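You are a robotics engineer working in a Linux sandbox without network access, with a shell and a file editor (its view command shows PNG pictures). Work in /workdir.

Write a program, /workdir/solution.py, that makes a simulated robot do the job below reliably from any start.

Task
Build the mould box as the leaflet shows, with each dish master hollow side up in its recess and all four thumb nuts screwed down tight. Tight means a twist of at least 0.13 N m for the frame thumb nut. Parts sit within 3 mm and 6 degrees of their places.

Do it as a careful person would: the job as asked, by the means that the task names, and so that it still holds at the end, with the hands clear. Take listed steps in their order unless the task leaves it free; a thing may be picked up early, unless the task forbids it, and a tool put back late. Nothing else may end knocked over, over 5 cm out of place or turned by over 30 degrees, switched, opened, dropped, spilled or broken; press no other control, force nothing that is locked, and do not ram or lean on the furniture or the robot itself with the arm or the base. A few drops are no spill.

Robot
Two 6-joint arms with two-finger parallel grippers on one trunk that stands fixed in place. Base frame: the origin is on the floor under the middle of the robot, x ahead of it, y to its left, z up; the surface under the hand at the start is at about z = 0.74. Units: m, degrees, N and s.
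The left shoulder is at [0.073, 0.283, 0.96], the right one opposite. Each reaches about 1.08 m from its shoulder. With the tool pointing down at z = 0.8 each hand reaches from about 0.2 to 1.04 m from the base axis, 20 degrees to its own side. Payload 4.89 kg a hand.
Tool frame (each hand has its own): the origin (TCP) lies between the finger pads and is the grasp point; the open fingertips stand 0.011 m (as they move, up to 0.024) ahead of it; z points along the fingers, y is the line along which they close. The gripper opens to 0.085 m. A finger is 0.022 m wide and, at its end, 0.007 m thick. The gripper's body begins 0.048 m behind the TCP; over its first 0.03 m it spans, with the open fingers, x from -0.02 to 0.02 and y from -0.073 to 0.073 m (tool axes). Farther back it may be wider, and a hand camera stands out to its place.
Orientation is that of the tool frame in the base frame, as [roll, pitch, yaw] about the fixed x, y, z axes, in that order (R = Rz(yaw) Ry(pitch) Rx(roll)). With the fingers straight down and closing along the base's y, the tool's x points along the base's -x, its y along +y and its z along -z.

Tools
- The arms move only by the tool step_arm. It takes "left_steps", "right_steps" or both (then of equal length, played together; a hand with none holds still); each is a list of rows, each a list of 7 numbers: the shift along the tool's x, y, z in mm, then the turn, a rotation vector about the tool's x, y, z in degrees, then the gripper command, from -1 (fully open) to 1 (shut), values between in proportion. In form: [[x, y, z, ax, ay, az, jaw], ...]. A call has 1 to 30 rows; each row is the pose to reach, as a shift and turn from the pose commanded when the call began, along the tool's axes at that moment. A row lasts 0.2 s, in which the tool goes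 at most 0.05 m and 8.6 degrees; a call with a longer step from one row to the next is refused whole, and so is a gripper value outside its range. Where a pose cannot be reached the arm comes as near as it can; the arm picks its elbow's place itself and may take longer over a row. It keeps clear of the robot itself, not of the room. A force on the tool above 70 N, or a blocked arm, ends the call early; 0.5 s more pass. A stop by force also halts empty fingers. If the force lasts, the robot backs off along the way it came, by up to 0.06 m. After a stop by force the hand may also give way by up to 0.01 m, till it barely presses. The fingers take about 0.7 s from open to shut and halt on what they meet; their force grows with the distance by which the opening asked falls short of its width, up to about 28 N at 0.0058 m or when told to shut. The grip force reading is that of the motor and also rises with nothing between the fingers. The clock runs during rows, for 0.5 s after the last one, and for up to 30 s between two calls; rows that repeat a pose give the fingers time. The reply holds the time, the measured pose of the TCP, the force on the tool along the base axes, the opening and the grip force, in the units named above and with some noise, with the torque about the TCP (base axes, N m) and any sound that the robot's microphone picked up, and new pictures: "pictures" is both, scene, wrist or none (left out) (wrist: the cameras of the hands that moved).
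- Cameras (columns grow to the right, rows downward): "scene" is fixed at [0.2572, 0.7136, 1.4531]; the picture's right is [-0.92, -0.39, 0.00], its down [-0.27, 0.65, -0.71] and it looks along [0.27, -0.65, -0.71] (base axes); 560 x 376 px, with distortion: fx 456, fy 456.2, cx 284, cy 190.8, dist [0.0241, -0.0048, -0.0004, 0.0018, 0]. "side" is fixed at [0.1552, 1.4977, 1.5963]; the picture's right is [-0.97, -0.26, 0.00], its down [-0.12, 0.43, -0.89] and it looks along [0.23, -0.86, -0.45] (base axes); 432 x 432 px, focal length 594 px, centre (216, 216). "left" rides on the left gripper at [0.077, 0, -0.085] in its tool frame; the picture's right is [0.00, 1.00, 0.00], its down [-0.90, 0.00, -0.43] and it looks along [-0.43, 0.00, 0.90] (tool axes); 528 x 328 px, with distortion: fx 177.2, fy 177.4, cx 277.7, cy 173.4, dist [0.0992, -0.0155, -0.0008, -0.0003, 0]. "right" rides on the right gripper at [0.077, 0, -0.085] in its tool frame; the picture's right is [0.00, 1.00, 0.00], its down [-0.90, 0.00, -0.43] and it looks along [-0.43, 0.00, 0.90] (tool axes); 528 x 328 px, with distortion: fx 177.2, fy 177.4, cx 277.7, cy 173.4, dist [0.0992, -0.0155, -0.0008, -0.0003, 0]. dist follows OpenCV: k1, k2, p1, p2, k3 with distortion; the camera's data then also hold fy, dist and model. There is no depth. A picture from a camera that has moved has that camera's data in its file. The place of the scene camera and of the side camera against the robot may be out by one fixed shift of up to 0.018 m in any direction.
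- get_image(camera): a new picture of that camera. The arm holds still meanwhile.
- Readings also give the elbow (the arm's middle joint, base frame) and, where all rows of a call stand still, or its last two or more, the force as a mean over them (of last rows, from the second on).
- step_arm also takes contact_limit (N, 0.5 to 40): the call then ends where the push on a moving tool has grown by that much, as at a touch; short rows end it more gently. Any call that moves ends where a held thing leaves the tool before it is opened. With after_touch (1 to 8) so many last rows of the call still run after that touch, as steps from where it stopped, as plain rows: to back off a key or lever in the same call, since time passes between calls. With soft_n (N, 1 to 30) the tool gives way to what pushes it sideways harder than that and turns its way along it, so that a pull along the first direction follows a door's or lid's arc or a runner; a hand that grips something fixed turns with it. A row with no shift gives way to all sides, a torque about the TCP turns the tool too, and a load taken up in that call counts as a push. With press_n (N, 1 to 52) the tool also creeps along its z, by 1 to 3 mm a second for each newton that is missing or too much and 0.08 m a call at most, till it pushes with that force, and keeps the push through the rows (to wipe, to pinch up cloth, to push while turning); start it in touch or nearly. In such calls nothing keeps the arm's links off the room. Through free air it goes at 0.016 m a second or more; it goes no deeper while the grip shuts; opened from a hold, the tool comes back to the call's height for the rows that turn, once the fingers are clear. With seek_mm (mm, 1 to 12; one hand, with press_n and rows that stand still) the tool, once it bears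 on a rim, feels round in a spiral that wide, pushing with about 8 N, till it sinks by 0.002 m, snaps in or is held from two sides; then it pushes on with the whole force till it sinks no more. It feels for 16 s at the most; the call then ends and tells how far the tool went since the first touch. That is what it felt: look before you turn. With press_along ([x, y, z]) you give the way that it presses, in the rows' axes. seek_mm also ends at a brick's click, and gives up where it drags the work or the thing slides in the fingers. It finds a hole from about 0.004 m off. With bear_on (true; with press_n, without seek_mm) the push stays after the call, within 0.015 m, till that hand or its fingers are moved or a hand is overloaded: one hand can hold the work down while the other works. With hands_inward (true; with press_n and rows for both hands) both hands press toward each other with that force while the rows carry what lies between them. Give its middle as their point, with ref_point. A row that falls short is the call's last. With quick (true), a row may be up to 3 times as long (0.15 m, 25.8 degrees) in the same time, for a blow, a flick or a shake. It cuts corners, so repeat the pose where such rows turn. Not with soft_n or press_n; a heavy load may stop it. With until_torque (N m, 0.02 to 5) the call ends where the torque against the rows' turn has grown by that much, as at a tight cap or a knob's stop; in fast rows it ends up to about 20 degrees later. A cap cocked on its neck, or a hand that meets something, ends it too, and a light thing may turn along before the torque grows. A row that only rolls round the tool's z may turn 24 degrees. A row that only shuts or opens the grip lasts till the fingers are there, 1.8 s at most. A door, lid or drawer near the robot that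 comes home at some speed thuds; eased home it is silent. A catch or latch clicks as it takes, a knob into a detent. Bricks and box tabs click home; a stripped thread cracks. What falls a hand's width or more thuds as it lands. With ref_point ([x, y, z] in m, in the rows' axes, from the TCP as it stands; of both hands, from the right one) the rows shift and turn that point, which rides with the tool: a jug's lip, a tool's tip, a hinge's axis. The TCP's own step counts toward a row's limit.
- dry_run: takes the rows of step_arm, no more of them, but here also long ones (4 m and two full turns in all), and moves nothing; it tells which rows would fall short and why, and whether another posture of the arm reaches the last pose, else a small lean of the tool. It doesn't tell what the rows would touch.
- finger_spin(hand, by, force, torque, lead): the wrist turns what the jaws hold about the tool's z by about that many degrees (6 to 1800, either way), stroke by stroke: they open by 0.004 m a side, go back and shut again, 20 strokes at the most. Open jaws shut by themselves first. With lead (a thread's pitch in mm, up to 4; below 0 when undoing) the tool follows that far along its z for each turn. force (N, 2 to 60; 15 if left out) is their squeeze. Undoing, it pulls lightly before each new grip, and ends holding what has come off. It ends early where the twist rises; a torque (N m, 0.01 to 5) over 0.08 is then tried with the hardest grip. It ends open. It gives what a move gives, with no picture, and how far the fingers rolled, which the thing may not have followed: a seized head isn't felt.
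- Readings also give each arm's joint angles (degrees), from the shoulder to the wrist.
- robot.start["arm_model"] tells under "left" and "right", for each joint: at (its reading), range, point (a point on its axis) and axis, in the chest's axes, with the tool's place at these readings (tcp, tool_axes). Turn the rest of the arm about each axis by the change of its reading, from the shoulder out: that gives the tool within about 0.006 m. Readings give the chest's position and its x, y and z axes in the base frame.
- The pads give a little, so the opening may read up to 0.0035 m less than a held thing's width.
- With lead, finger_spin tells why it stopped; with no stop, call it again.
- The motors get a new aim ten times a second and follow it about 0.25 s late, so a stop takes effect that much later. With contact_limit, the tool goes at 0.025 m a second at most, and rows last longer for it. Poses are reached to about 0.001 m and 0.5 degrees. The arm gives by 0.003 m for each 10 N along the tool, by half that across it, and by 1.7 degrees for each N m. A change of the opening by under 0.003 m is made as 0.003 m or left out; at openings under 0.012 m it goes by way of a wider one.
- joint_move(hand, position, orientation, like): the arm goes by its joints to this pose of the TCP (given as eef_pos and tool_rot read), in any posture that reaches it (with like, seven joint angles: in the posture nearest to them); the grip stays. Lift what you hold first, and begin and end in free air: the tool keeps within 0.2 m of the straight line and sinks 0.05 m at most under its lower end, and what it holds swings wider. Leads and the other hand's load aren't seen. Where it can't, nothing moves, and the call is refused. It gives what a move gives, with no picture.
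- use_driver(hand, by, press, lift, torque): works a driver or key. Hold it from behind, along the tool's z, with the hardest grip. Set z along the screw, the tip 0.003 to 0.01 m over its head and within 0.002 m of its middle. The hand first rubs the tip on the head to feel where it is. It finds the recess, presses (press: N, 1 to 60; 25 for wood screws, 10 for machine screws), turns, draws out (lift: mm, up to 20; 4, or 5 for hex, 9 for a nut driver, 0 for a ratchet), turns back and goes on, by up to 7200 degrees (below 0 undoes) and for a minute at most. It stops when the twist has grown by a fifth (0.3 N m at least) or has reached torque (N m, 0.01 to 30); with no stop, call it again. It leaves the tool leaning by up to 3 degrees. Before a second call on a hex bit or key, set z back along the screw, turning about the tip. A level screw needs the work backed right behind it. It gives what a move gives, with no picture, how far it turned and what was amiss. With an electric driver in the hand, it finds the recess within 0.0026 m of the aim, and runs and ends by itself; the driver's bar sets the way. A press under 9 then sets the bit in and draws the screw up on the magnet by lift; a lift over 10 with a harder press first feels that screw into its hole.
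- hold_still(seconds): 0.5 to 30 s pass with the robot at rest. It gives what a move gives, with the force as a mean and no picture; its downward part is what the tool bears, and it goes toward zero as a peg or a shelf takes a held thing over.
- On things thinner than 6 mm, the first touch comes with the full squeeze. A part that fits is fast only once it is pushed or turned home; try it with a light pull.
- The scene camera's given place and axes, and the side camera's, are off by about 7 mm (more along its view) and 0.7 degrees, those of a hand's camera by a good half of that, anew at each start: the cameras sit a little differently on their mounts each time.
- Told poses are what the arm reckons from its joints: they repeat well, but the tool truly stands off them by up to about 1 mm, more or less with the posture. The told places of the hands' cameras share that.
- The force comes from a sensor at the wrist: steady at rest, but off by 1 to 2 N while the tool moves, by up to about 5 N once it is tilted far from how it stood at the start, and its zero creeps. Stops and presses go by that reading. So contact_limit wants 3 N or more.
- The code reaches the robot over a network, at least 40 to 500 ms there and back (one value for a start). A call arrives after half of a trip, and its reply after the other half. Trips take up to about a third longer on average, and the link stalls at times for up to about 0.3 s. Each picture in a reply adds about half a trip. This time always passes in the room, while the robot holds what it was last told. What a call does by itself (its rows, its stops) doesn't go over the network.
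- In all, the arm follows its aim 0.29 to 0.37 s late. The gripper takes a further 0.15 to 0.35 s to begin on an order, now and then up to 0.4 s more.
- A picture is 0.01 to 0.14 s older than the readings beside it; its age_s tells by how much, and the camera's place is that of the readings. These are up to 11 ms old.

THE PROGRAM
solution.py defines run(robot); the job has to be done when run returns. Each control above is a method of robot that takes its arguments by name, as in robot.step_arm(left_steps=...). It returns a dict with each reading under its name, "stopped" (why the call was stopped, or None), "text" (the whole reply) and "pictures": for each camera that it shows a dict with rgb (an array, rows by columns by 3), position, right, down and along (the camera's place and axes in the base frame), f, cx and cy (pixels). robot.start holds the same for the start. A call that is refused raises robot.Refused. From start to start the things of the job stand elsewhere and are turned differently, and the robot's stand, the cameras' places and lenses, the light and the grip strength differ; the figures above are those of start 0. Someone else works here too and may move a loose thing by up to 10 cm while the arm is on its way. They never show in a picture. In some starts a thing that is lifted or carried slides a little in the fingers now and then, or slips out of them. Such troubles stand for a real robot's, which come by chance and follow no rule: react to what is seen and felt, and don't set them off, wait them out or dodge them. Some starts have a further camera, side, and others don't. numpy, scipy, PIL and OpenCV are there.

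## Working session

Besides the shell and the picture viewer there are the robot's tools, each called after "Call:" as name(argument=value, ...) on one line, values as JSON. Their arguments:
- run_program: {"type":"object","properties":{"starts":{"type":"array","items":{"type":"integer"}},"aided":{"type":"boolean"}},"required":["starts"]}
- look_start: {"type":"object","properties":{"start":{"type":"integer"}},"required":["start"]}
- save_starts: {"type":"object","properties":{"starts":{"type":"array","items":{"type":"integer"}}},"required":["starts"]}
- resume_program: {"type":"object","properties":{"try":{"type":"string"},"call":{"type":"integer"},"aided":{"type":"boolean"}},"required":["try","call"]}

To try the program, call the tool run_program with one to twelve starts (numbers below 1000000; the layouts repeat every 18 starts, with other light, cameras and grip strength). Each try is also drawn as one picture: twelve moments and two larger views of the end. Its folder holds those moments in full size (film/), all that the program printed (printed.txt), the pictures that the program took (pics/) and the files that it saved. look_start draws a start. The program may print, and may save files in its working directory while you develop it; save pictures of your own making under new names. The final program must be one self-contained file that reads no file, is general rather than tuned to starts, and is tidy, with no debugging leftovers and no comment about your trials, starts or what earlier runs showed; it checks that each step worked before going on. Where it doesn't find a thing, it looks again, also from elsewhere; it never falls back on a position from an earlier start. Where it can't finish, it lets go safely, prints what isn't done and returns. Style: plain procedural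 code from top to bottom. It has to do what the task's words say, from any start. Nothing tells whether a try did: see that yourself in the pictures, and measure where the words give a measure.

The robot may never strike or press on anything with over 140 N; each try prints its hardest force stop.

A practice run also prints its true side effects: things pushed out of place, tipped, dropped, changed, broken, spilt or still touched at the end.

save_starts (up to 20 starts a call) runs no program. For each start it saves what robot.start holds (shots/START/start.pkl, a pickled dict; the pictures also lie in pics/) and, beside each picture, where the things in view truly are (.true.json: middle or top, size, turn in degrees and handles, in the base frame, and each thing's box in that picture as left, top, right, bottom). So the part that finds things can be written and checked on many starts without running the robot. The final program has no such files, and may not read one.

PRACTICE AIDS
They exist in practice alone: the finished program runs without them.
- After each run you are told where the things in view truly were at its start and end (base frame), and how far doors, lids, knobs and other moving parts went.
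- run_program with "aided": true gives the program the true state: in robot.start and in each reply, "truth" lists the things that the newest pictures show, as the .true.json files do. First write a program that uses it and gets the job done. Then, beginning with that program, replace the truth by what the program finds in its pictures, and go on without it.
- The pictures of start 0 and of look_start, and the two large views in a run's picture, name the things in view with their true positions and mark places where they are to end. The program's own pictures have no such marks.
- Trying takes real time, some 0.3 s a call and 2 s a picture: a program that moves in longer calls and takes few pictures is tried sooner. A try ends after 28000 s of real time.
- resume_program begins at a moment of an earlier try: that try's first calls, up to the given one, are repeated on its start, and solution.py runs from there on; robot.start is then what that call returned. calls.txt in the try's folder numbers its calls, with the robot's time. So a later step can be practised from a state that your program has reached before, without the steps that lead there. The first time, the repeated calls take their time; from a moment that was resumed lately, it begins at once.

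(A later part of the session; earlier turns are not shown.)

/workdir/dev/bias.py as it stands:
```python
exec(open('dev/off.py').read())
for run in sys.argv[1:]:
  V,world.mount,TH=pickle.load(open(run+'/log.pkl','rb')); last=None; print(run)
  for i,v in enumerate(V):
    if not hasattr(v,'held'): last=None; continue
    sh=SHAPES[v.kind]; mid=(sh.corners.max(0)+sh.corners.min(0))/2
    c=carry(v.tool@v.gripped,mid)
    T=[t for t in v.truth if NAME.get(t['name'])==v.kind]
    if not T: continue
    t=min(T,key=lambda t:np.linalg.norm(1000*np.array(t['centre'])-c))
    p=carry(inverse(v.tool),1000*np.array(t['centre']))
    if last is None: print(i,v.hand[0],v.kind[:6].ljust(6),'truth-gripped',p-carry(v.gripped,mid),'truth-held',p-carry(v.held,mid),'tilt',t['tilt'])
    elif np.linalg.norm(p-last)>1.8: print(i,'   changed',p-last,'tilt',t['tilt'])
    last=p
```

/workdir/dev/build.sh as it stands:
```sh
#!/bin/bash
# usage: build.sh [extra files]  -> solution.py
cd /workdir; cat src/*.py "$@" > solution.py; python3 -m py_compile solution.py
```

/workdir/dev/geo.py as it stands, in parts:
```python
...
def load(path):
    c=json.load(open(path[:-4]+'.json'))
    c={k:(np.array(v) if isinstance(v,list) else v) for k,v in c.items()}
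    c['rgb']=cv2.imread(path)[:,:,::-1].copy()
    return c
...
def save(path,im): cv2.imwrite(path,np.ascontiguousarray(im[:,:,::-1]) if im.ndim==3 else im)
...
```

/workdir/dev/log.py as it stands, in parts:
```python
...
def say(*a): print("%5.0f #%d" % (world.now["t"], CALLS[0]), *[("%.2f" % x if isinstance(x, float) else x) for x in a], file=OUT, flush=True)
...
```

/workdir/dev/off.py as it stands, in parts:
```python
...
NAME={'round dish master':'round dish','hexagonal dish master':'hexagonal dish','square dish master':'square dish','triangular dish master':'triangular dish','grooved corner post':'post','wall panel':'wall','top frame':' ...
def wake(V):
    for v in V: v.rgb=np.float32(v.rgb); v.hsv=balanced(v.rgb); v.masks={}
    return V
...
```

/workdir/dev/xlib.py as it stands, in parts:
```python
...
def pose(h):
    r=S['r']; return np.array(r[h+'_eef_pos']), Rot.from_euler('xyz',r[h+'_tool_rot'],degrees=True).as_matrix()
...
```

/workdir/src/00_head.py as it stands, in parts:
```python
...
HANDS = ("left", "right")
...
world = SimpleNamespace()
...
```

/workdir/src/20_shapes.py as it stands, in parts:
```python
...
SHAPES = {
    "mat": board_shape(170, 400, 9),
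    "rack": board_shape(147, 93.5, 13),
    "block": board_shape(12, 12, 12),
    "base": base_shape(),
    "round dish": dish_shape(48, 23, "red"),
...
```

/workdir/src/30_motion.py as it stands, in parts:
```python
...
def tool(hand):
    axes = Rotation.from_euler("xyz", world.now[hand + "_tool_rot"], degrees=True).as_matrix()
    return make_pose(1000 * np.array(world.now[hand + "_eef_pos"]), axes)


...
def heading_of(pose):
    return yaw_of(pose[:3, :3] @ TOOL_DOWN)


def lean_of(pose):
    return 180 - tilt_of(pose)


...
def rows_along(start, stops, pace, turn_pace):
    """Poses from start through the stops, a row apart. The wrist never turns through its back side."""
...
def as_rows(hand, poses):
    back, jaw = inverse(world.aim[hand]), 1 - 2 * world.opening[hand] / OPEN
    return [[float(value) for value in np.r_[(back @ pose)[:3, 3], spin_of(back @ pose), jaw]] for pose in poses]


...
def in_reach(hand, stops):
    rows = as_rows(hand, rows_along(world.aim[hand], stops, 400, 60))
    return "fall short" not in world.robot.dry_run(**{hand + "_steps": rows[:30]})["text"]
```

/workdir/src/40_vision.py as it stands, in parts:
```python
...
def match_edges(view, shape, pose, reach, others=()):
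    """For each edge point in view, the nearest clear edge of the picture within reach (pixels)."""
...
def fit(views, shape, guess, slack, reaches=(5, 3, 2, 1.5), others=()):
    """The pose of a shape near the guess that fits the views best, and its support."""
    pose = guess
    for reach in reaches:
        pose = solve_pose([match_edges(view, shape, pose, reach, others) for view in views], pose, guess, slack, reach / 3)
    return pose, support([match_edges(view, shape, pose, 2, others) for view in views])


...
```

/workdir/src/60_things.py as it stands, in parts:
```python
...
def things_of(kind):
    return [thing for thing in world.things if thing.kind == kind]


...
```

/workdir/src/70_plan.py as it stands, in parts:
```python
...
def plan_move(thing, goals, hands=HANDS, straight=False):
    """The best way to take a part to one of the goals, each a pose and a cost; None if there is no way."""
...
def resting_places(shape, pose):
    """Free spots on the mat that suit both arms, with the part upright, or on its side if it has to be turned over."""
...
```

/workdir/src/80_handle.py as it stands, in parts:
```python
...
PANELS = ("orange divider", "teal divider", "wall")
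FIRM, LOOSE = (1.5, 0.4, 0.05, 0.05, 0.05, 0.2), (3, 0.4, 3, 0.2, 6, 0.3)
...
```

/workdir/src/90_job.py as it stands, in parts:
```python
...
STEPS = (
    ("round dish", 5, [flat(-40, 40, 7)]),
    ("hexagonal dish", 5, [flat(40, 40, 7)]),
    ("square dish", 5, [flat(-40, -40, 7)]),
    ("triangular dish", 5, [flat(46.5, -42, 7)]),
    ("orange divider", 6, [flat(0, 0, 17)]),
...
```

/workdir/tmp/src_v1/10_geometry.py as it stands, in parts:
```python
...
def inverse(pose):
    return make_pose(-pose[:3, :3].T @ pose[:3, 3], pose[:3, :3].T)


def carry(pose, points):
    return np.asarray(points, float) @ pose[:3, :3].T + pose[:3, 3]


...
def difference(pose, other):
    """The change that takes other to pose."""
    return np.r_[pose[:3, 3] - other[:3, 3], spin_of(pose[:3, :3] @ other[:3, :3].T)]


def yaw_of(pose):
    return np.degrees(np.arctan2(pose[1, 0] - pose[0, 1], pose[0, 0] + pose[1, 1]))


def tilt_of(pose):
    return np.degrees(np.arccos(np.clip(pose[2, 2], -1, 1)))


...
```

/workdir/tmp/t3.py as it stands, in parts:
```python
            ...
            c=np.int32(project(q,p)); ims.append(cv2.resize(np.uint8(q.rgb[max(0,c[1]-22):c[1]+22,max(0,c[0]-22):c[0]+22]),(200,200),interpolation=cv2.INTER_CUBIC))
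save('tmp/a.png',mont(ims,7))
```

```bash
cd /workdir && cut -c1-200 runs/015_start6/notes.txt | head -20; sed -n 50,62p runs/015_start6/calls.txt | cut -c1-200; python3 - <<'EOF'
exec(open('dev/off.py').read())
S=pickle.load(open('runs/015_start6/states.pkl','rb')); print(sorted(S))
M,TH,parked,aim,op=S[sorted(S)[0]]
for k,p,s in TH: print(k,p[:3,3],'yaw %.0f tilt %.0f'%(yaw_of(p),tilt_of(p)), p[:3,2].round(2).tolist() if tilt_of(p)>3 else '')
EOF
```

```text
   72 #51 STEP round dish
   72 #137 TROUBLE the round dish cannot be gripped where it lies
   72 #137 STEP round dish
   72 #223 TROUBLE the round dish cannot be gripped where it lies
   72 #223 STEP round dish
   72 #309 TROUBLE the round dish cannot be gripped where it lies
   72 #309 STEP round dish
   72 #395 TROUBLE the round dish cannot be gripped where it lies
   72 #395 STEP round dish
   72 #481 TROUBLE the round dish cannot be gripped where it lies
   72 #481 STEP round dish
   72 #567 TROUBLE the round dish cannot be gripped where it lies
   72 #567 STEP round dish
   72 #653 TROUBLE the round dish cannot be gripped where it lies
50 71.7 s step_arm
51 71.7 s get_image
52 91.0 s dry_run
53 91.2 s dry_run
54 91.4 s dry_run
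55 91.7 s dry_run
56 91.9 s dry_run
57 92.0 s dry_run
58 92.1 s dry_run
59 92.2 s dry_run
60 92.4 s dry_run
61 92.5 s dry_run
62 92.6 s dry_run
[51, 137, 223, 309, 395, 481, 567]
mat [425.3  56.6 748.9] yaw 1 tilt 0 
base [490.5  53.5 770.5] yaw -176 tilt 0 
frame [482.7 328.1 764.9] yaw 0 tilt 0 
block [567.  413.8 760.8] yaw 0 tilt 0 
block [397.  412.4 760.9] yaw 0 tilt 0 
block [398.4 242.4 761. ] yaw 0 tilt 0 
block [568.4 243.8 761. ] yaw 0 tilt 0 
rack [ 427.9 -228.4  761.9] yaw 1 tilt 0 
orange divider [ 298.1 -229.2  772.9] yaw 91 tilt 0 
teal divider [ 350.1 -227.6  773. ] yaw 91 tilt 0 
wall [ 402.1 -227.4  774.4] yaw 90 tilt 0 
wall [ 454.1 -227.2  774.6] yaw 91 tilt 0 
wall [ 506.1 -226.7  774.9] yaw 91 tilt 0 
wall [ 557.8 -226.2  774.7] yaw 91 tilt 0 
round dish [237.3 445.9 756.8] yaw -12 tilt 15 [-0.25, -0.0, 0.97]
hexagonal dish [309.4 176.8 761. ] yaw -14 tilt 0 
square dish [315.9 244.5 759.9] yaw -28 tilt 1 
triangular dish [244.  210.9 758.8] yaw -4 tilt 15 [-0.26, -0.0, 0.97]
post [329.1 118.1 775.9] yaw 67 tilt 0 
post [ 480.3 -118.2  776. ] yaw 95 tilt 0 
post [232.8  37.4 767. ] yaw -80 tilt 0 
post [ 229.8 -255.3  753.5] yaw 94 tilt 90 [1.0, 0.07, 0.0]
nut [299.7 425.  755.1] yaw -8 tilt 0 
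nut [310.9 387.1 755.1] yaw -8 tilt 0 
nut [450.2 476.  746.1] yaw 29 tilt 0 
nut [237.7 357.9 746.1] yaw -15 tilt 0 
```

Call:
look_start(start=6)

```text
t: 0.0
left_eef_pos: [0.5714, 0.3272, 1.0164]
left_tool_rot: [-179.9, 0.1, 179.9]
left_ft_force: [0.0, 0.0, 0.0]
left_torque: [0.0, 0.0, 0.0]
left_gripper_width: 0.0852
left_gripper_force: 0.1
left_joint angles: [-4.7, 4.1, 0.0, 104.6, 108.8, 89.9, -4.8]
left_elbow: [0.091, 0.4161, 1.384]
right_eef_pos: [0.555, -0.0764, 1.1053]
right_tool_rot: [179.9, 0.1, 180.0]
right_ft_force: [0.0, 0.0, 0.0]
right_torque: [0.0, 0.0, 0.0]
right_gripper_width: 0.0852
right_gripper_force: 0.1
right_joint angles: [21.9, 13.0, 0.0, 81.0, 94.1, 89.9, 21.9]
right_elbow: [0.146, -0.378, 1.374]
chest position: [-0.0, -0.0, 0.96]
chest axes: [[1.0, 0.0004, 0.0], [-0.0004, 1.0, 0.0], [0.0, 0.0, 1.0]]
pictures: runs/016_start6/pics/000_scene.png, runs/016_start6/pics/000_right.png, runs/016_start6/pics/000_left.png, runs/016_start6/pics/000_side.png
```

View /workdir/runs/016_start6/pics/000_scene.png

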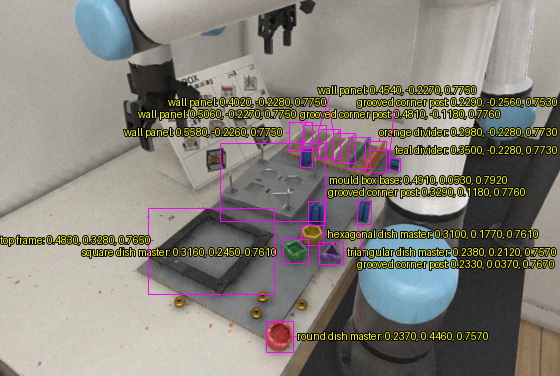

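View /workdir/runs/016_start6/pics/000_side.png

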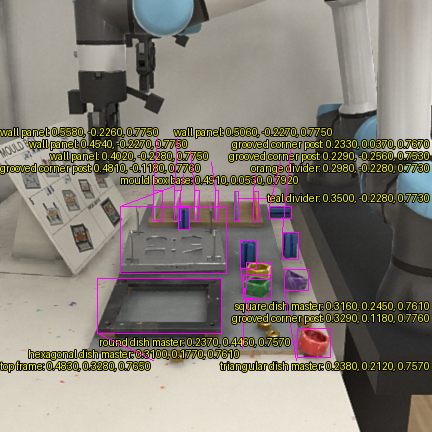

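```bash
cd /workdir && python3 - <<'EOF'
import pickle,glob,numpy as np
np.set_printoptions(precision=3,suppress=True,linewidth=200)
f=sorted(glob.glob('shots/*/start.pkl'))
print(len(f))
s=pickle.load(open(f[0],'rb'))
print(s.keys())
import json
print(json.dumps(s['arm_model']['left'],default=lambda a:np.round(a,4).tolist()))
print(s['left_joint angles'])
EOF
```

```text
18
dict_keys(['stopped', 'text', 't', 'left_eef_pos', 'left_tool_rot', 'left_ft_force', 'left_torque', 'left_gripper_width', 'left_gripper_force', 'left_joint angles', 'left_elbow', 'right_eef_pos', 'right_tool_rot', 'right_ft_force', 'right_torque', 'right_gripper_width', 'right_gripper_force', 'right_joint angles', 'right_elbow', 'chest position', 'chest axes', 'pictures', 'arm_model'])
{"at": [-5.25, 13.96, 0.0, 80.14, 94.14, 89.95, -5.25], "range": [[-170.0, 170.0], [-95.0, 112.0], [0.0, 0.0], [2.0, 164.0], [-66.0, 273.0], [-170.0, 170.0], [-175.0, 175.0]], "point": [[0.06, 0.42, 0.0], [0.0726, 0.2826, 0.0], [0.0726, 0.2826, 0.0], [0.1627, 0.4224, 0.4125], [0.5521, 0.4581, 0.3844], [0.5637, 0.3317, 0.3844], [0.6633, 0.3407, 0.2845]], "axis": [[0.0, 0.0, -1.0], [-0.0914, 0.9958, 0.0], [0.0, 0.0, 0.0], [-0.0914, 0.9958, 0.0], [0.0914, -0.9958, 0.0], [0.9958, 0.0914, 0.0006], [-0.0007, 0.0008, 1.0]], "slides": [false, false, false, false, false, false, false], "tcp": [0.6634, 0.3406, 0.1424], "tool_axes": [[-1.0, 0.0002, -0.0007], [0.0002, 1.0, -0.0008], [0.0007, -0.0008, -1.0]]}
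[-5.2, 14.0, 0.0, 80.1, 94.1, 89.9, -5.3]
```

```bash
cd /workdir && python3 dev/mkstate.py runs/015_start6 51 && cat > tmp/t6.py <<'EOF'

def in_reach(hand, stops):
    rows = as_rows(hand, rows_along(world.aim[hand], stops, 400, 60))
    t = world.robot.dry_run(**{hand + "_steps": rows[:30]})["text"]
    s=stops[-1]
    say(hand, len(stops), len(rows), s[:3,3], "h %.0f l %.0f"%(heading_of(s), lean_of(s)), s[:3,2].round(2).tolist(), t[:260].replace("\n"," "))
    return "fall short" not in t
def build():
    t=things_of("round dish")[0]
    p=plan_move(t,[(world.base.pose@STEPS[0][2][0],0)])
    say(p)
    p=plan_move(t,resting_places(t.shape,t.pose))
    say(p)
EOF
dev/build.sh dev/log.py tmp/state.py tmp/t6.py
```

```text
(no output)
```

Call:
resume_program(try="015_start6", call=51)

```text
start 6: the program ran to its end; ended at 89 s after 87 calls; force stops 0; side effects: none; picture: runs/017_start6/film.png
truly, at the start (base frame, m): mould box base middle [0.491, 0.053, 0.792], turned -176.0 degrees; round dish master middle [0.237, 0.446, 0.757], turned -152.0 degrees; hexagonal dish master middle [0.31, 0.177, 0.761], turned -75.0 degrees; square dish master middle [0.316, 0.245, 0.761], turned 61.0 degrees; triangular dish master middle [0.238, 0.212, 0.757], turned -4.0 degrees; orange divider middle [0.298, -0.228, 0.773], turned -90.0 degrees; teal divider middle [0.35, -0.228, 0.773], turned -90.0 degrees; grooved corner post middle [0.329, 0.118, 0.776], turned -113.0 degrees; grooved corner post middle [0.481, -0.118, 0.776], turned -85.0 degrees; grooved corner post middle [0.229, -0.256, 0.753], turned -176.0 degrees; grooved corner post middle [0.233, 0.037, 0.767], turned 10.0 degrees; wall panel middle [0.402, -0.228, 0.775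], turned -90.0 degrees; wall panel middle [0.454, -0.227, 0.775], turned -90.0 degrees; wall panel middle [0.506, -0.227, 0.775], turned -90.0 degrees; wall panel middle [0.558, -0.226, 0.775], turned -90.0 degrees; top frame middle [0.483, 0.328, 0.765], turned -90.0 degrees
truly, at the end (base frame, m): mould box base middle [0.491, 0.053, 0.792], turned -176.0 degrees; round dish master middle [0.237, 0.446, 0.757], turned -152.0 degrees; hexagonal dish master middle [0.31, 0.177, 0.761], turned -75.0 degrees; square dish master middle [0.316, 0.245, 0.761], turned 61.0 degrees; triangular dish master middle [0.238, 0.212, 0.757], turned -4.0 degrees; orange divider middle [0.298, -0.228, 0.773], turned -90.0 degrees; teal divider middle [0.35, -0.228, 0.773], turned -90.0 degrees; grooved corner post middle [0.329, 0.118, 0.776], turned -113.0 degrees; grooved corner post middle [0.481, -0.118, 0.776], turned -85.0 degrees; grooved corner post middle [0.229, -0.256, 0.753], turned -176.0 degrees; grooved corner post middle [0.233, 0.037, 0.767], turned 10.0 degrees; wall panel middle [0.402, -0.228, 0.775], turned -90.0 degrees; wall panel middle [0.454, -0.227, 0.775], turned -90.0 degrees; wall panel middle [0.506, -0.227, 0.775], turned -90.0 degrees; wall panel middle [0.558, -0.226, 0.775], turned -90.0 degrees; top frame middle [0.483, 0.328, 0.765], turned -90.0 degrees
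The mould box is built.
```

```bash
cd /workdir && cut -c11-330 runs/017_start6/notes.txt | sed -n '1,8p;41,50p'; echo; cut -c11-80 runs/017_start6/notes.txt | sed -n '9,40p' | cut -d' ' -f1-12 | head -20
```

```text
right 4 5 [232.6 445.8 774.7] h 3 l 15 [0.25, 0.0, -0.97] right hand would fall short: row 2, 3, 4, 5 (row 2: the arm would meet the other arm; short by 0.189 m and 8.0 degrees; no clear posture reaches the last pose from here)
right 4 5 [232.6 445.8 774.7] h -12 l 15 [0.25, 0.0, -0.97] right hand would fall short: row 2, 3, 4, 5 (row 2: the arm would meet the other arm; short by 0.188 m and 8.0 degrees; no clear posture reaches the last pose from here)
right 4 5 [232.6 445.8 774.7] h 18 l 15 [0.25, 0.0, -0.97] right hand would fall short: row 2, 3, 4, 5 (row 2: the arm would meet the other arm; short by 0.185 m and 9.0 degrees; no clear posture reaches the last pose from here)
right 4 5 [232.6 445.8 774.7] h -27 l 15 [0.25, 0.0, -0.97] right hand would fall short: row 2, 3, 4, 5 (row 2: the arm would meet the other arm; short by 0.185 m and 10.0 degrees; no clear posture reaches the last pose from here)
right 4 5 [236.4 446.1 778.2] h 3 l 1 [-0.01, -0.01, -1.0] right hand would fall short: row 2, 3, 4, 5 (row 2: the arm would meet the other arm; short by 0.009 m and 0.0 degrees; no clear posture reaches the last pose from here; it does with the tool turned by [10.0, 11.0, 0.0] degrees about the base axes)
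right 4 5 [232.6 445.8 774.7] h 33 l 15 [0.25, 0.0, -0.97] right hand would fall short: row 2, 3, 4, 5 (row 2: the arm would meet the other arm; short by 0.173 m and 11.0 degrees; no clear posture reaches the last pose from here)
right 4 5 [236.3 444.9 778.2] h -11 l 3 [-0.0, 0.06, -1.0] right hand would fall short: row 4, 5 (row 4: the arm would meet the other arm; short by 0.028 m and 0.0 degrees; no clear posture reaches the last pose from here; it does with the tool turned by [25.0, 17.0, 1.0] degrees about the base axes)
right 4 5 [232.6 445.8 774.7] h -42 l 15 [0.25, 0.0, -0.97] right hand would fall short: row 2, 3, 4, 5 (row 2: the arm would meet the other arm; short by 0.108 m and 8.0 degrees; no clear posture reaches the last pose from here)
None
right 4 5 [232.6 445.8 774.7] h 3 l 15 [0.25, 0.0, -0.97] right hand would fall short: row 2, 3, 4, 5 (row 2: the arm would meet the other arm; short by 0.189 m and 8.0 degrees; no clear posture reaches the last pose from here)
right 4 5 [232.6 445.8 774.7] h -12 l 15 [0.25, 0.0, -0.97] right hand would fall short: row 2, 3, 4, 5 (row 2: the arm would meet the other arm; short by 0.188 m and 8.0 degrees; no clear posture reaches the last pose from here)
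right 4 5 [232.6 445.8 774.7] h 18 l 15 [0.25, 0.0, -0.97] right hand would fall short: row 2, 3, 4, 5 (row 2: the arm would meet the other arm; short by 0.185 m and 9.0 degrees; no clear posture reaches the last pose from here)
right 4 5 [232.6 445.8 774.7] h -27 l 15 [0.25, 0.0, -0.97] right hand would fall short: row 2, 3, 4, 5 (row 2: the arm would meet the other arm; short by 0.185 m and 10.0 degrees; no clear posture reaches the last pose from here)
right 4 5 [237.3 444.9 774.3] h -11 l 3 [-0.0, 0.06, -1.0] right hand would fall short: row 4, 5 (row 4: the arm would meet the other arm; short by 0.022 m and 0.0 degrees; no clear posture reaches the last pose from here; it does with the tool turned by [25.0, 17.0, 1.0] degrees about the base axes)
right 4 5 [237.4 446.1 774.3] h 3 l 1 [-0.01, -0.01, -1.0] right hand would fall short: row 2, 3, 4, 5 (row 2: the arm would meet the other arm; short by 0.068 m and 1.0 degrees; no clear posture reaches the last pose from here; it does with the tool turned by [10.0, 11.0, 0.0] degrees about the base axes)
right 4 5 [232.6 445.8 774.7] h 33 l 15 [0.25, 0.0, -0.97] right hand would fall short: row 2, 3, 4, 5 (row 2: the arm would meet the other arm; short by 0.173 m and 11.0 degrees; no clear posture reaches the last pose from here)
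right 4 5 [232.6 445.8 774.7] h -42 l 15 [0.25, 0.0, -0.97] right hand would fall short: row 2, 3, 4, 5 (row 2: the arm would meet the other arm; short by 0.108 m and 8.0 degrees; no clear posture reaches the last pose from here)
right 4 5 [232.6 445.8 774.7] h 48 l 15 [0.25, 0.0, -0.97] right hand would fall short: row 2, 3, 4, 5 (row 2: the arm would meet the other arm; short by 0.157 m and 13.0 degrees; no clear posture reaches the last pose from here)

right 4 5 [232.6 445.8 774.7] h 48 l 15 [0.25, 0.0,
right 4 5 [236.  443.8 778.1] h -26 l 7 [0.02,
right 4 5 [232.6 445.8 774.7] h -57 l 15 [0.25, 0.0,
right 4 5 [232.6 445.8 774.7] h 63 l 15 [0.25, 0.0,
right 4 5 [232.6 445.8 774.7] h -72 l 15 [0.25, 0.0,
right 4 5 [232.6 445.8 774.7] h 78 l 15 [0.25, 0.0,
right 4 5 [232.6 445.8 774.7] h -87 l 15 [0.25, 0.0,
right 4 5 [235.3 442.8 777.9] h -40 l 11 [0.06, 0.17,
right 4 5 [232.6 445.8 774.7] h 93 l 15 [0.25, 0.0,
right 4 5 [232.6 445.8 774.7] h -102 l 15 [0.25, 0.0,
right 4 6 [232.6 445.8 774.7] h 108 l 15 [0.25, 0.0,
right 4 5 [227.6 445.6 775.9] h 3 l 30 [0.49, 0.02,
right 4 5 [234.4 442.  777.7] h -55 l 14 [0.11,
right 4 6 [232.6 445.8 774.7] h -117 l 15 [0.25, 0.0,
right 4 6 [232.6 445.8 774.7] h 123 l 15 [0.25, 0.0,
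right 4 5 [227.9 444.4 776. ] h 19 l 29 [0.48,
right 4 6 [232.6 445.8 774.7] h -132 l 15 [0.25, 0.0,
right 4 6 [232.6 445.8 774.7] h 138 l 15 [0.25, 0.0,
right 4 5 [233.4 441.5 777.4] h -70 l 17 [0.16, 0.25,
right 4 5 [228.4 443.3 776.1] h 34 l 28 [0.45, 0.14,
```

```bash
cd /workdir && python3 dev/bias.py runs/015_start0 | sed -n '6,40p' | cut -c1-120; awk '/STEP wall/{f=1} /STEP frame/{f=0} f' runs/015_start0/notes.txt | grep -v "    base\|TROUBLE" | cut -c1-120
```

```text
54 r orange truth-gripped [-0.7  0.3  0.2] truth-held [-0.5  0.3  0.2] tilt 1
56    changed [ 0.3  0.2 -1.8] tilt 0
63 r teal d truth-gripped [0.1 1.  0.4] truth-held [0.8 1.2 0.4] tilt 1
70 r post   truth-gripped [0.6 0.4 0.2] truth-held [0.9 0.4 0.2] tilt 0
77 r post   truth-gripped [-0.   1.1  0.2] truth-held [0.9 1.1 0.2] tilt 0
83 r post   truth-gripped [0.4 0.4 0.1] truth-held [0.7 0.4 0.1] tilt 0
84    changed [ 0.6 -0.4 11.9] tilt 4
90 r post   truth-gripped [ 1.5 -0.3  0.2] truth-held [ 1.5 -0.3  0.2] tilt 0
97 l post   truth-gripped [-1.2  0.5  0. ] truth-held [-0.7  1.5  0. ] tilt 0
104 r wall   truth-gripped [-1.4  0.5 -0.4] truth-held [-1.1  0.7 -0.4] tilt 0
106    changed [-2.  -0.5 -1.9] tilt 0
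107    changed [2.1 0.1 0.3] tilt 0
115 r wall   truth-gripped [-1.   0.3 -0.6] truth-held [-0.8  0.3 -0.6] tilt 0
118    changed [ 0.5 -0.6 -2.5] tilt 0
130 r wall   truth-gripped [-0.2  0.9 -0.1] truth-held [ 0.2  0.9 -0.1] tilt 0
131    changed [ 1.8 -0.1  3.7] tilt 4
132    changed [-1.8 -0.7 -5.6] tilt 0
133    changed [2.4 1.  2.9] tilt 3
134    changed [-2.  -0.7 -2.6] tilt 0
141 r wall   truth-gripped [-1.1  0.4  0.1] truth-held [-0.5  0.5  0.1] tilt 0
142    changed [1.  0.8 1.6] tilt 2
143    changed [ 0.5 -0.4 -3. ] tilt 0
150 l frame  truth-gripped [-0.1  0.1 -0.3] truth-held [ 0.4  0.7 -0.3] tilt 0
  566 #396 STEP wall
  578 #403   refit wall view 103 [ 592.5 -280.4  774.6] tilt 0 moved [-0.  -0.6  0. ] 0.91
  583 #409   gripped 104 [-0.2 -0.2 -0. ] seeming [ 0.1 -0.2  1.6] 0.61
  585 #410 plan wall right cost 10 open 22 width 5.9 heading 89 lean 0 -> heading -1 [673.8 -80.7 794.9]
  589 #412   hold 105 [ 0.3  0.  -0. ] SLID [  0.1   7.4 -10. ] gain 0.31 0.84
  600 #418   gripped 106 [ 1.1 -0.1 -0. ] seeming [-0.1 -1.5  2.7] 0.83
  606 #421   hold 107 [ 0.1  0.  -0. ] SLID [  0.2   4.1 -12.4] gain 0.39 0.84
  616 #427   gripped 108 [-0.9 -0.1 -0. ] seeming [-0.  -1.5  2.7] 0.84
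  622 #430   hold 109 [ 0.1  0.1 -0. ] best [3.6 7.2 6.7] gain 0.06 0.85
  625 #432   hold 110 [ 0.   0.1 -0. ] best [3.5 7.2 6.5] gain 0.06 0.85
  634 #437   insert -1.45 [-0.4 -1.3  6.4] [-0.9 -0.9  6.7] w 5.9
  644 #445   placed [ 0.2 -0.5  2.4 -0.3  0.6 -0.2] 0.89 [ 0.2  0.3 -0.1] w 85.1
  644 #445 STEP wall
  655 #451   refit wall view 114 [ 644.6 -281.   774.4] tilt 0 moved [ 0.2 -0.5  0. ] 0.93
  661 #457   gripped 115 [-0.2  0.1 -0. ] seeming [ 0.  -0.3  1.1] 0.68
  662 #458 plan wall right cost 19 open 22 width 5.9 heading 89 lean 0 -> heading 89 [590.    5.7 794.9]
  666 #460   hold 116 [-0.2 -0.2 -0. ] best [-1.   0.9  0.1] gain 0.21 0.85
  669 #462   hold 117 [-0.1 -0.  -0. ] SLID [-0.   2.3  3.5] gain 0.22 0.84
  680 #468   gripped 118 [-1.8 -0.  -0. ] seeming [ 0.1 -1.4  2.8] 0.84
  685 #471   hold 119 [-0.5 -0.  -0. ] SLID [4.4 6.5 7.6] gain 0.27 0.87
  696 #477   gripped 120 [-1.6 -0.1 -0. ] seeming [ 0.  -1.5  2.7] 0.84
  701 #480   hold 121 [-0.1 -0.  -0. ] best [ 0.6 -0.5 -0.3] gain 0.28 0.86
  703 #482   hold 122 [-0.4 -0.  -0. ] SLID [3.8 5.7 6.3] gain 0.33 0.88
  714 #488   gripped 123 [-0.4 -0.1 -0. ] seeming [-0.  -1.3  2.6] 0.84
  719 #491   hold 124 [ 0.  -0.1 -0. ] best [ 0.  -0.3  0.3] gain 0.03 0.86
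  722 #493   hold 125 [ 0.  -0.1 -0. ] best [3.7 6.5 7.9] gain 0.03 0.86
  731 #498   insert -1.72 [-2.1 -1.4  9. ] [-2.2 -1.4  9.2] w 5.9
  742 #506   placed [ 0.1  0.2  0.5  0.6  0.5 -0.2] 0.86 [-0.7  0.2  0. ] w 85.1
  742 #506 STEP wall
  749 #512   refit wall view 129 [ 696.7 -281.2  774.9] tilt 0 moved [ 0.5 -0.3 -0. ] 0.89
  756 #518   gripped 130 [-0.5 -0.   0. ] seeming [-0.   0.3  0.2] 0.87
  757 #519 plan wall right cost 20 open 22 width 5.9 heading 89 lean 0 -> heading -1 [676.2  89.7 795.1]
  762 #521   hold 131 [-0.  0.  0.] SLID [0.7 2.9 3.9] gain 0.38 0.89
  772 #527   gripped 132 [-0.4  0.  -0. ] seeming [ 0.3 -0.7  0.2] 0.85
  778 #530   hold 133 [ 0.2  0.  -0. ] SLID [0.5 0.3 2.4] gain 0.34 0.91
  789 #536   gripped 134 [ 0.4 -0.2 -0. ] seeming [ 0.3 -0.7 -0.1] 0.87
  795 #539   hold 135 [ 0.4  0.1 -0. ] best [0.5 2.1 2.7] gain 0.09 0.87
  798 #541   hold 136 [ 0.4  0.2 -0. ] best [-0.1  1.  -0. ] gain 0.03 0.91
  807 #546   insert -0.80 [-1.  -0.8  8.1] [-1.5 -0.8  7.9] w 5.9
  817 #554   placed [-0.2  0.9  0.9  0.  -0.8  0.1] 0.92 [-0.4 -0.3  0.1] w 84.7
  817 #554 STEP wall
  825 #560   refit wall view 140 [ 748.6 -282.1  775.1] tilt 0 moved [ 0.7 -0.9  0. ] 0.92
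  831 #566   gripped 141 [-0.6 -0.1  0. ] seeming [0.  0.8 0.5] 0.85
  832 #567 plan wall right cost 37 open 22 width 5.9 heading 89 lean 1 -> heading 89 [760.4   3.6 795.1]
  836 #569   hold 142 [-0.  0.  0.] SLID [0.9 0.6 2.4] gain 0.26 0.80
  846 #575   gripped 143 [-0.5 -0.  -0. ] seeming [ 0.3 -1.   0.1] 0.87
  852 #578   hold 144 [ 0. -0. -0.] best [ 2.3 -3.5 -5.8] gain 0.04 0.86
  854 #580   hold 145 [ 0.6 -0.  -0. ] best [ 0.4 -0.   0.5] gain 0.05 0.86
  863 #585   insert -0.96 [-0.5  0.2  5.3] [-1.7 -0.5  4.8] w 5.9
  873 #593   placed [-0.7 -0.1  1.2  0.1  0.  -0.3] 0.85 [-0.6 -0.3  0.4] w 84.7
```

```bash
cd /workdir && cat > tmp/w1.py <<'EOF'
exec(open('dev/off.py').read())
V,world.mount,TH=pickle.load(open('runs/015_start0/log.pkl','rb')); world.doubt={h:2.0 for h in HANDS}
ims=[]
for i in (104,105,106,107,115,116,117,118,119,130,131,141,142):
    v=wake([V[i]])[0]
    im=cv2.resize(np.uint8(v.rgb[:, 240:320]),None,fx=1.5*1.0,fy=3,interpolation=cv2.INTER_CUBIC)
    cv2.putText(im,str(i),(2,14),0,0.5,(255,255,0),1)
    ims.append(im)
from PIL import Image
Image.fromarray(np.hstack(ims)).save('tmp/a.png')
Image.fromarray(cv2.resize(np.uint8(V[131].rgb),None,fx=2,fy=2)).save('tmp/b.png')
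EOF
python3 tmp/w1.py
```

```text
(no output)
```

View /workdir/tmp/a.png

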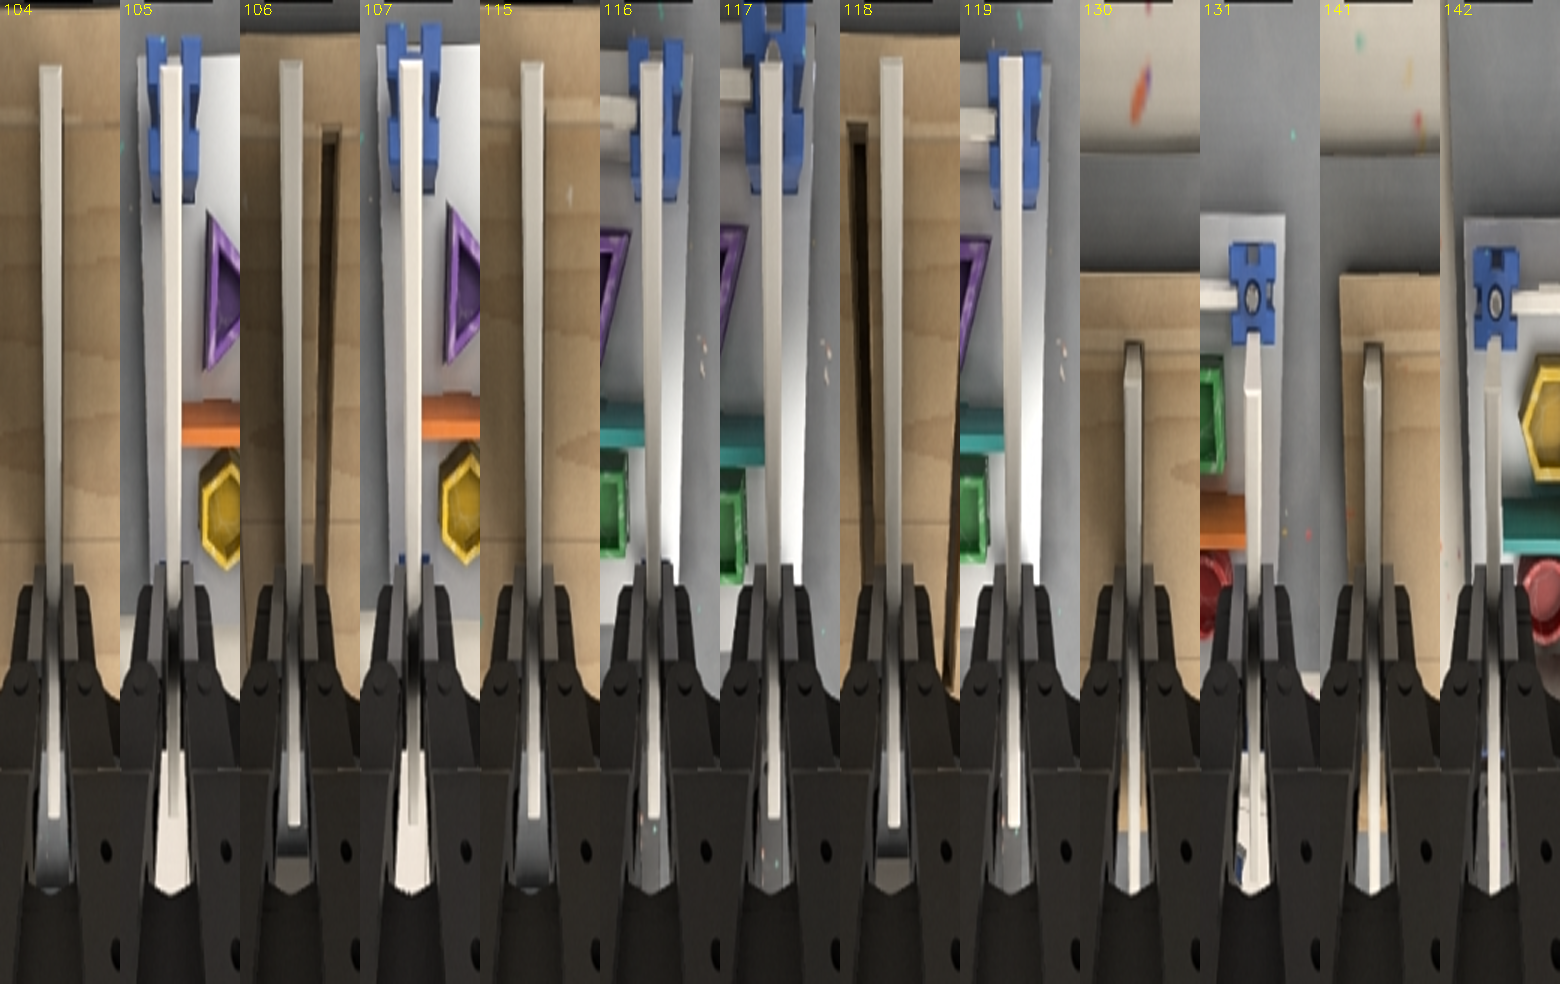

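View /workdir/tmp/b.png

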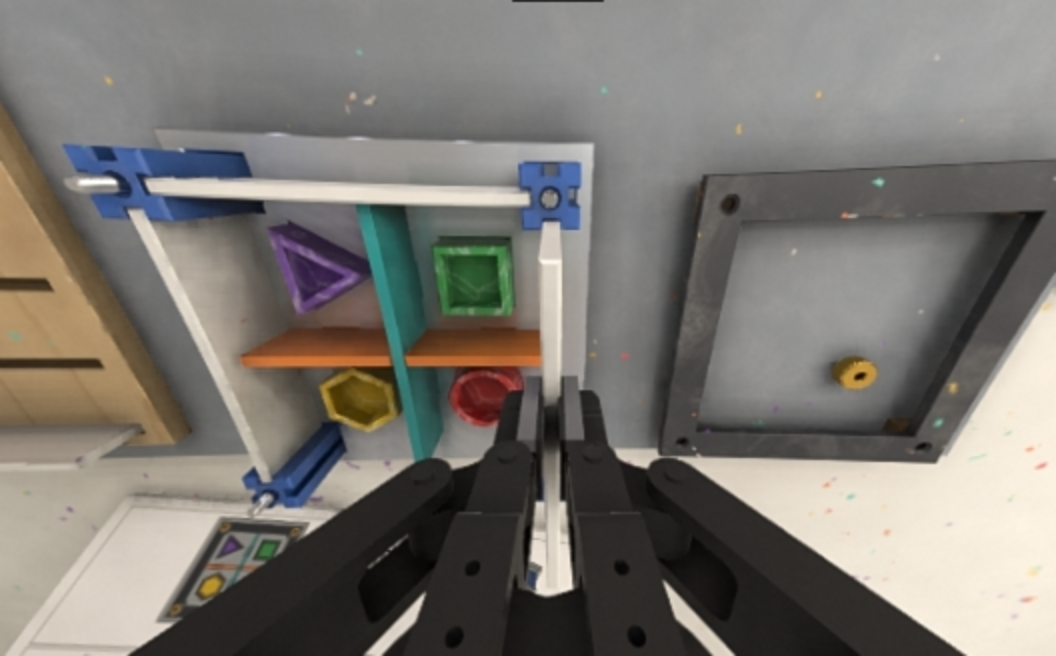

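```bash
cd /workdir && cat > tmp/w2.py <<'EOF'
exec(open('dev/off.py').read())
def dense(shape,n=4):
    e=shape.edges; cross=abs(e[:,4])>0.9
    ex=[e[cross]+np.r_[0,d,np.zeros(11)] for d in np.linspace(-0.75,0.75,n)]
    return SimpleNamespace(**{**vars(shape),'edges':np.vstack([e[~cross]]+ex)})
def ends(view,shape,pose):
    m=match_edges(view,shape,pose,2); c=abs(m.across[:,1])>0.8
    out=[]
    for side in (1,-1):
        k=c&(carry(pose,m.points)[:,0]*side>0)
        out.append((k.sum(), np.median(m.offset[k]*np.sign(m.across[k,1])) if k.any() else 0, m.strength[k].mean() if k.any() else 0))
    return out
for run in sys.argv[1:]:
  V,world.mount,TH=pickle.load(open(run+'/log.pkl','rb')); world.doubt={h:2.0 for h in HANDS}; print(run); ref=None
  for i,v in enumerate(V):
    if not hasattr(v,'held') or v.kind not in PANELS: ref=None; continue
    wake([v]); sh=dense(SHAPES[v.kind]); inside=SimpleNamespace(**{**vars(v),'tool':np.eye(4)})
    c=carry(v.tool@v.gripped,np.zeros(3))
    T=[t for t in v.truth if NAME.get(t['name'])==v.kind]
    t=min(T,key=lambda t:np.linalg.norm(1000*np.array(t['centre'])-c)); p=carry(inverse(v.tool),1000*np.array(t['centre']))
    new= ref is None or v.tool[2,3]<830
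    if new:
        held=fit([inside],sh,v.held,FIRM,(3,2,1.5))[0]; ref=fit([inside],sh,held,LOOSE,(2,1.5))[0]; p0=p
        print(i,v.kind[:4],'REF x %.0f'%held[0,3],'truth-held',p-held[:3,3],'seem',difference(ref,held)[[0,2,4]],np.array(ends(inside,sh,ref)).ravel())
    else:
        print(i,'     true',p-p0,t['tilt'],np.array(ends(inside,sh,ref)).ravel())
EOF
python3 tmp/w2.py runs/015_start0 runs/015_start17 | cut -c1-130
```

```text
runs/015_start0
54 oran REF x 21 truth-held [-0.5  0.3  0.3] seem [ 0.  -0.1  1.5] [36.  -0.   0.8  0.   0.   0. ]
55      true [-0.3  0.1 -0.2] 0 [36.  -0.2  0.6  0.   0.   0. ]
56 oran REF x 20 truth-held [ 0.9  0.7 -1.7] seem [0.5 0.8 2.6] [36.  -0.1  0.7  0.   0.   0. ]
57      true [-0.3  0.3  0.3] 0 [36.  -0.3  0.7  0.   0.   0. ]
58 oran REF x 20 truth-held [ 1.   0.8 -2.2] seem [ 0.9 -0.3  2. ] [36. -0.  1.  0.  0.  0.]
63 teal REF x -22 truth-held [0.9 1.2 0.4] seem [0.3 0.3 0.6] [24. -0.  1.  0.  0.  0.]
64      true [1.6 0.2 0. ] 0 [24.  -0.2  0.9  0.   0.   0. ]
65      true [ 0.9 -0.5 -0.4] 0 [24.  -0.2  0.9  0.   0.   0. ]
104 wall REF x 21 truth-held [-1.   0.7 -0.4] seem [ 0.1 -0.2  1.5] [12.   0.2  0.2  0.   0.   0. ]
105      true [ 1.7  0.  -0.2] 0 [12.   2.   0.6  0.   0.   0. ]
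106 wall REF x 22 truth-held [-2.7  0.1 -2.4] seem [-0.1 -1.5  2.7] [12.  0.  1.  0.  0.  0.]
107      true [2.1 0.1 0.3] 0 [12.   1.8  0.8  0.   0.   0. ]
108 wall REF x 20 truth-held [ 0.3  0.8 -2.4] seem [-0.  -1.5  2.6] [12.  0.  1.  0.  0.  0.]
109      true [ 1.4 -0.4 -0.2] 0 [12.  -0.2  1.   0.   0.   0. ]
110      true [ 0.8 -0.2 -0.2] 0 [12.  -0.2  1.   0.   0.   0. ]
115 wall REF x 21 truth-held [-0.8  0.3 -0.6] seem [ 0.  -0.3  1.1] [12.   0.   0.4  0.   0.   0. ]
116      true [ 0.7  0.5 -0.5] 0 [12.   0.5  0.7  0.   0.   0. ]
117      true [-0.2  0.8  0.5] 0 [12.   0.4  0.7  0.   0.   0. ]
118 wall REF x 19 truth-held [ 1.1  0.6 -2.6] seem [ 0.1 -1.4  2.7] [12.   0.   0.9  0.   0.   0. ]
119      true [-0.5  0.4  0.3] 0 [12.  -1.   0.8  0.   0.   0. ]
120 wall REF x 20 truth-held [ 0.8  0.6 -2.5] seem [ 0.  -1.5  2.6] [12.   0.   0.9  0.   0.   0. ]
121      true [ 0.5  0.5 -0.5] 0 [12.  -0.1  0.3  0.   0.   0. ]
122      true [-0.1  0.5 -0. ] 0 [12.  -0.4  0.4  0.   0.   0. ]
123 wall REF x 20 truth-held [-0.3  0.8 -2.6] seem [-0.  -1.3  2.6] [12. -0.  1.  0.  0.  0.]
124      true [ 0.4 -0.3  0.6] 0 [12.  -0.1  1.   0.   0.   0. ]
125      true [-0.   0.7 -0.4] 0 [12.  -0.1  1.   0.   0.   0. ]
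130 wall REF x -21 truth-held [ 0.2  0.9 -0.1] seem [0.1 0.5 0.3] [24.  -0.1  1.   0.   0.   0. ]
131      true [ 1.8 -0.1  3.7] 4 [24.  -0.8  0.2  0.   0.   0. ]
132 wall REF x -21 truth-held [ 0.3 -0.1 -2.1] seem [ 0.1 -1.  -0.1] [24.   0.1  0.8  0.   0.   0. ]
133      true [2.4 1.  2.9] 3 [24.  -2.1  0.6  0.   0.   0. ]
134 wall REF x -21 truth-held [ 0.4  0.4 -2.1] seem [-0.  -0.8 -0.3] [24.   0.1  1.   0.   0.   0. ]
135      true [ 1.8  0.1 -0.1] 0 [24.  -0.1  0.8  0.   0.   0. ]
136      true [2. 0. 0.] 1 [24.  -0.1  1.   0.   0.   0. ]
141 wall REF x -22 truth-held [-0.4  0.5  0.1] seem [0.2 1.  0.6] [24.  -0.1  1.   0.   0.   0. ]
142      true [1.  0.8 1.6] 2 [24.   0.6  1.   0.   0.   0. ]
143 wall REF x -21 truth-held [ 0.6  0.8 -1.9] seem [ 0.1 -1.2 -0.1] [24.   0.   0.7  0.   0.   0. ]
144      true [0.1 0.4 0.2] 0 [24.  0.  1.  0.  0.  0.]
145      true [-0.   0.1 -0. ] 0 [24.  -0.5  0.9  0.   0.   0. ]
runs/015_start17
58 oran REF x 0 truth-held [ 0.1 -0.5 -0.2] seem [0.5 0.6 1.4] [16.   0.   1.   4.  -0.2  1. ]
59      true [ 0.2 -0.1 -0.1] 2 [16.  -0.   1.   4.   2.   0.8]
60 oran REF x 2 truth-held [-1.4 -0.3 -7.7] seem [ 0.4 -1.5  1.3] [67.   0.4  1.   3.  -0.4  0. ]
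61 oran REF x 6 truth-held [-6.6 -0.1 -2.2] seem [ 0.4 -0.7  1.6] [20.  0.  1.  0.  0.  0.]
62      true [-0.4  0.1  0.2] 2 [20.   0.   0.4  0.   0.   0. ]
63 oran REF x -1 truth-held [-0.4 -0.  -2.2] seem [ 0.8 -1.6  2.3] [16.   0.   1.   4.  -0.2  1. ]
64      true [-0.3  0.3 -0. ] 2 [16.   0.1  1.   4.   0.8  0.5]
65 oran REF x -1 truth-held [-0.7 -0.3 -1.9] seem [ 0.1 -1.9  0.7] [16.  -0.   1.   4.   1.6  1. ]
70 teal REF x 21 truth-held [-0.2 -0.2 -0.2] seem [-0.2 -0.6  0.1] [12. -0.  1.  0.  0.  0.]
71      true [ 0.3 -0.5 -0.1] 2 [12.  -0.1  1.   0.   0.   0. ]
72      true [ 0.3 -0.6 -0.2] 2 [12.  0.  1.  0.  0.  0.]
77 teal REF x 21 truth-held [ 1.1 -0.7  2.4] seem [ 0.   0.  -1.1] [12.  0.  1.  0.  0.  0.]
78      true [-0.6 -0.6  0.4] 2 [12. -0.  1.  0.  0.  0.]
79      true [-0.8 -0.3  0.6] 2 [12.  0.  1.  0.  0.  0.]
112 wall REF x 21 truth-held [ 0.4  0.  -0.4] seem [-0.1 -0.7  1. ] [12.  0.  1.  0.  0.  0.]
113      true [-0.3 -0.6 -0.2] 2 [12.  0.  1.  0.  0.  0.]
114      true [-0.3 -0.5  0.3] 2 [12. -0.  1.  0.  0.  0.]
119 wall REF x 21 truth-held [ 0.1 -1.  -0.9] seem [0.4 0.6 1.8] [12.  0.  1.  0.  0.  0.]
120      true [-0.3  0.3 -0.9] 4 [12.  -1.1  1.   0.   0.   0. ]
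121 wall REF x 20 truth-held [-0.6 -0.5 -2.9] seem [ 0.1 -1.   2.5] [12. -0.  1.  0.  0.  0.]
122      true [ 0.4  0.2 -0.1] 2 [12.  -0.1  1.   0.   0.   0. ]
123      true [-0.5 -0.1  0.4] 2 [12.  -0.2  1.   0.   0.   0. ]
128 wall REF x -21 truth-held [-0.7 -0.  -0.4] seem [0.2 0.3 0.5] [24.  0.  1.  0.  0.  0.]
129      true [ 1.  -0.1 -0.2] 2 [24.   1.   0.9  0.   0.   0. ]
130      true [ 0.9 -0.5 -0.6] 2 [24.   0.   0.9  0.   0.   0. ]
135 wall REF x 21 truth-held [-0.   1.1 -0.1] seem [0. 0. 0.] [12.  0.  1.  0.  0.  0.]
136      true [-0.1 -1.3 -0.6] 3 [12. -0.  1.  0.  0.  0.]
137      true [-0.1 -1.1 -0.2] 2 [12.  0.  1.  0.  0.  0.]
138      true [-0.1 -1.3 -0.7] 2 [12.  0.  1.  0.  0.  0.]
```

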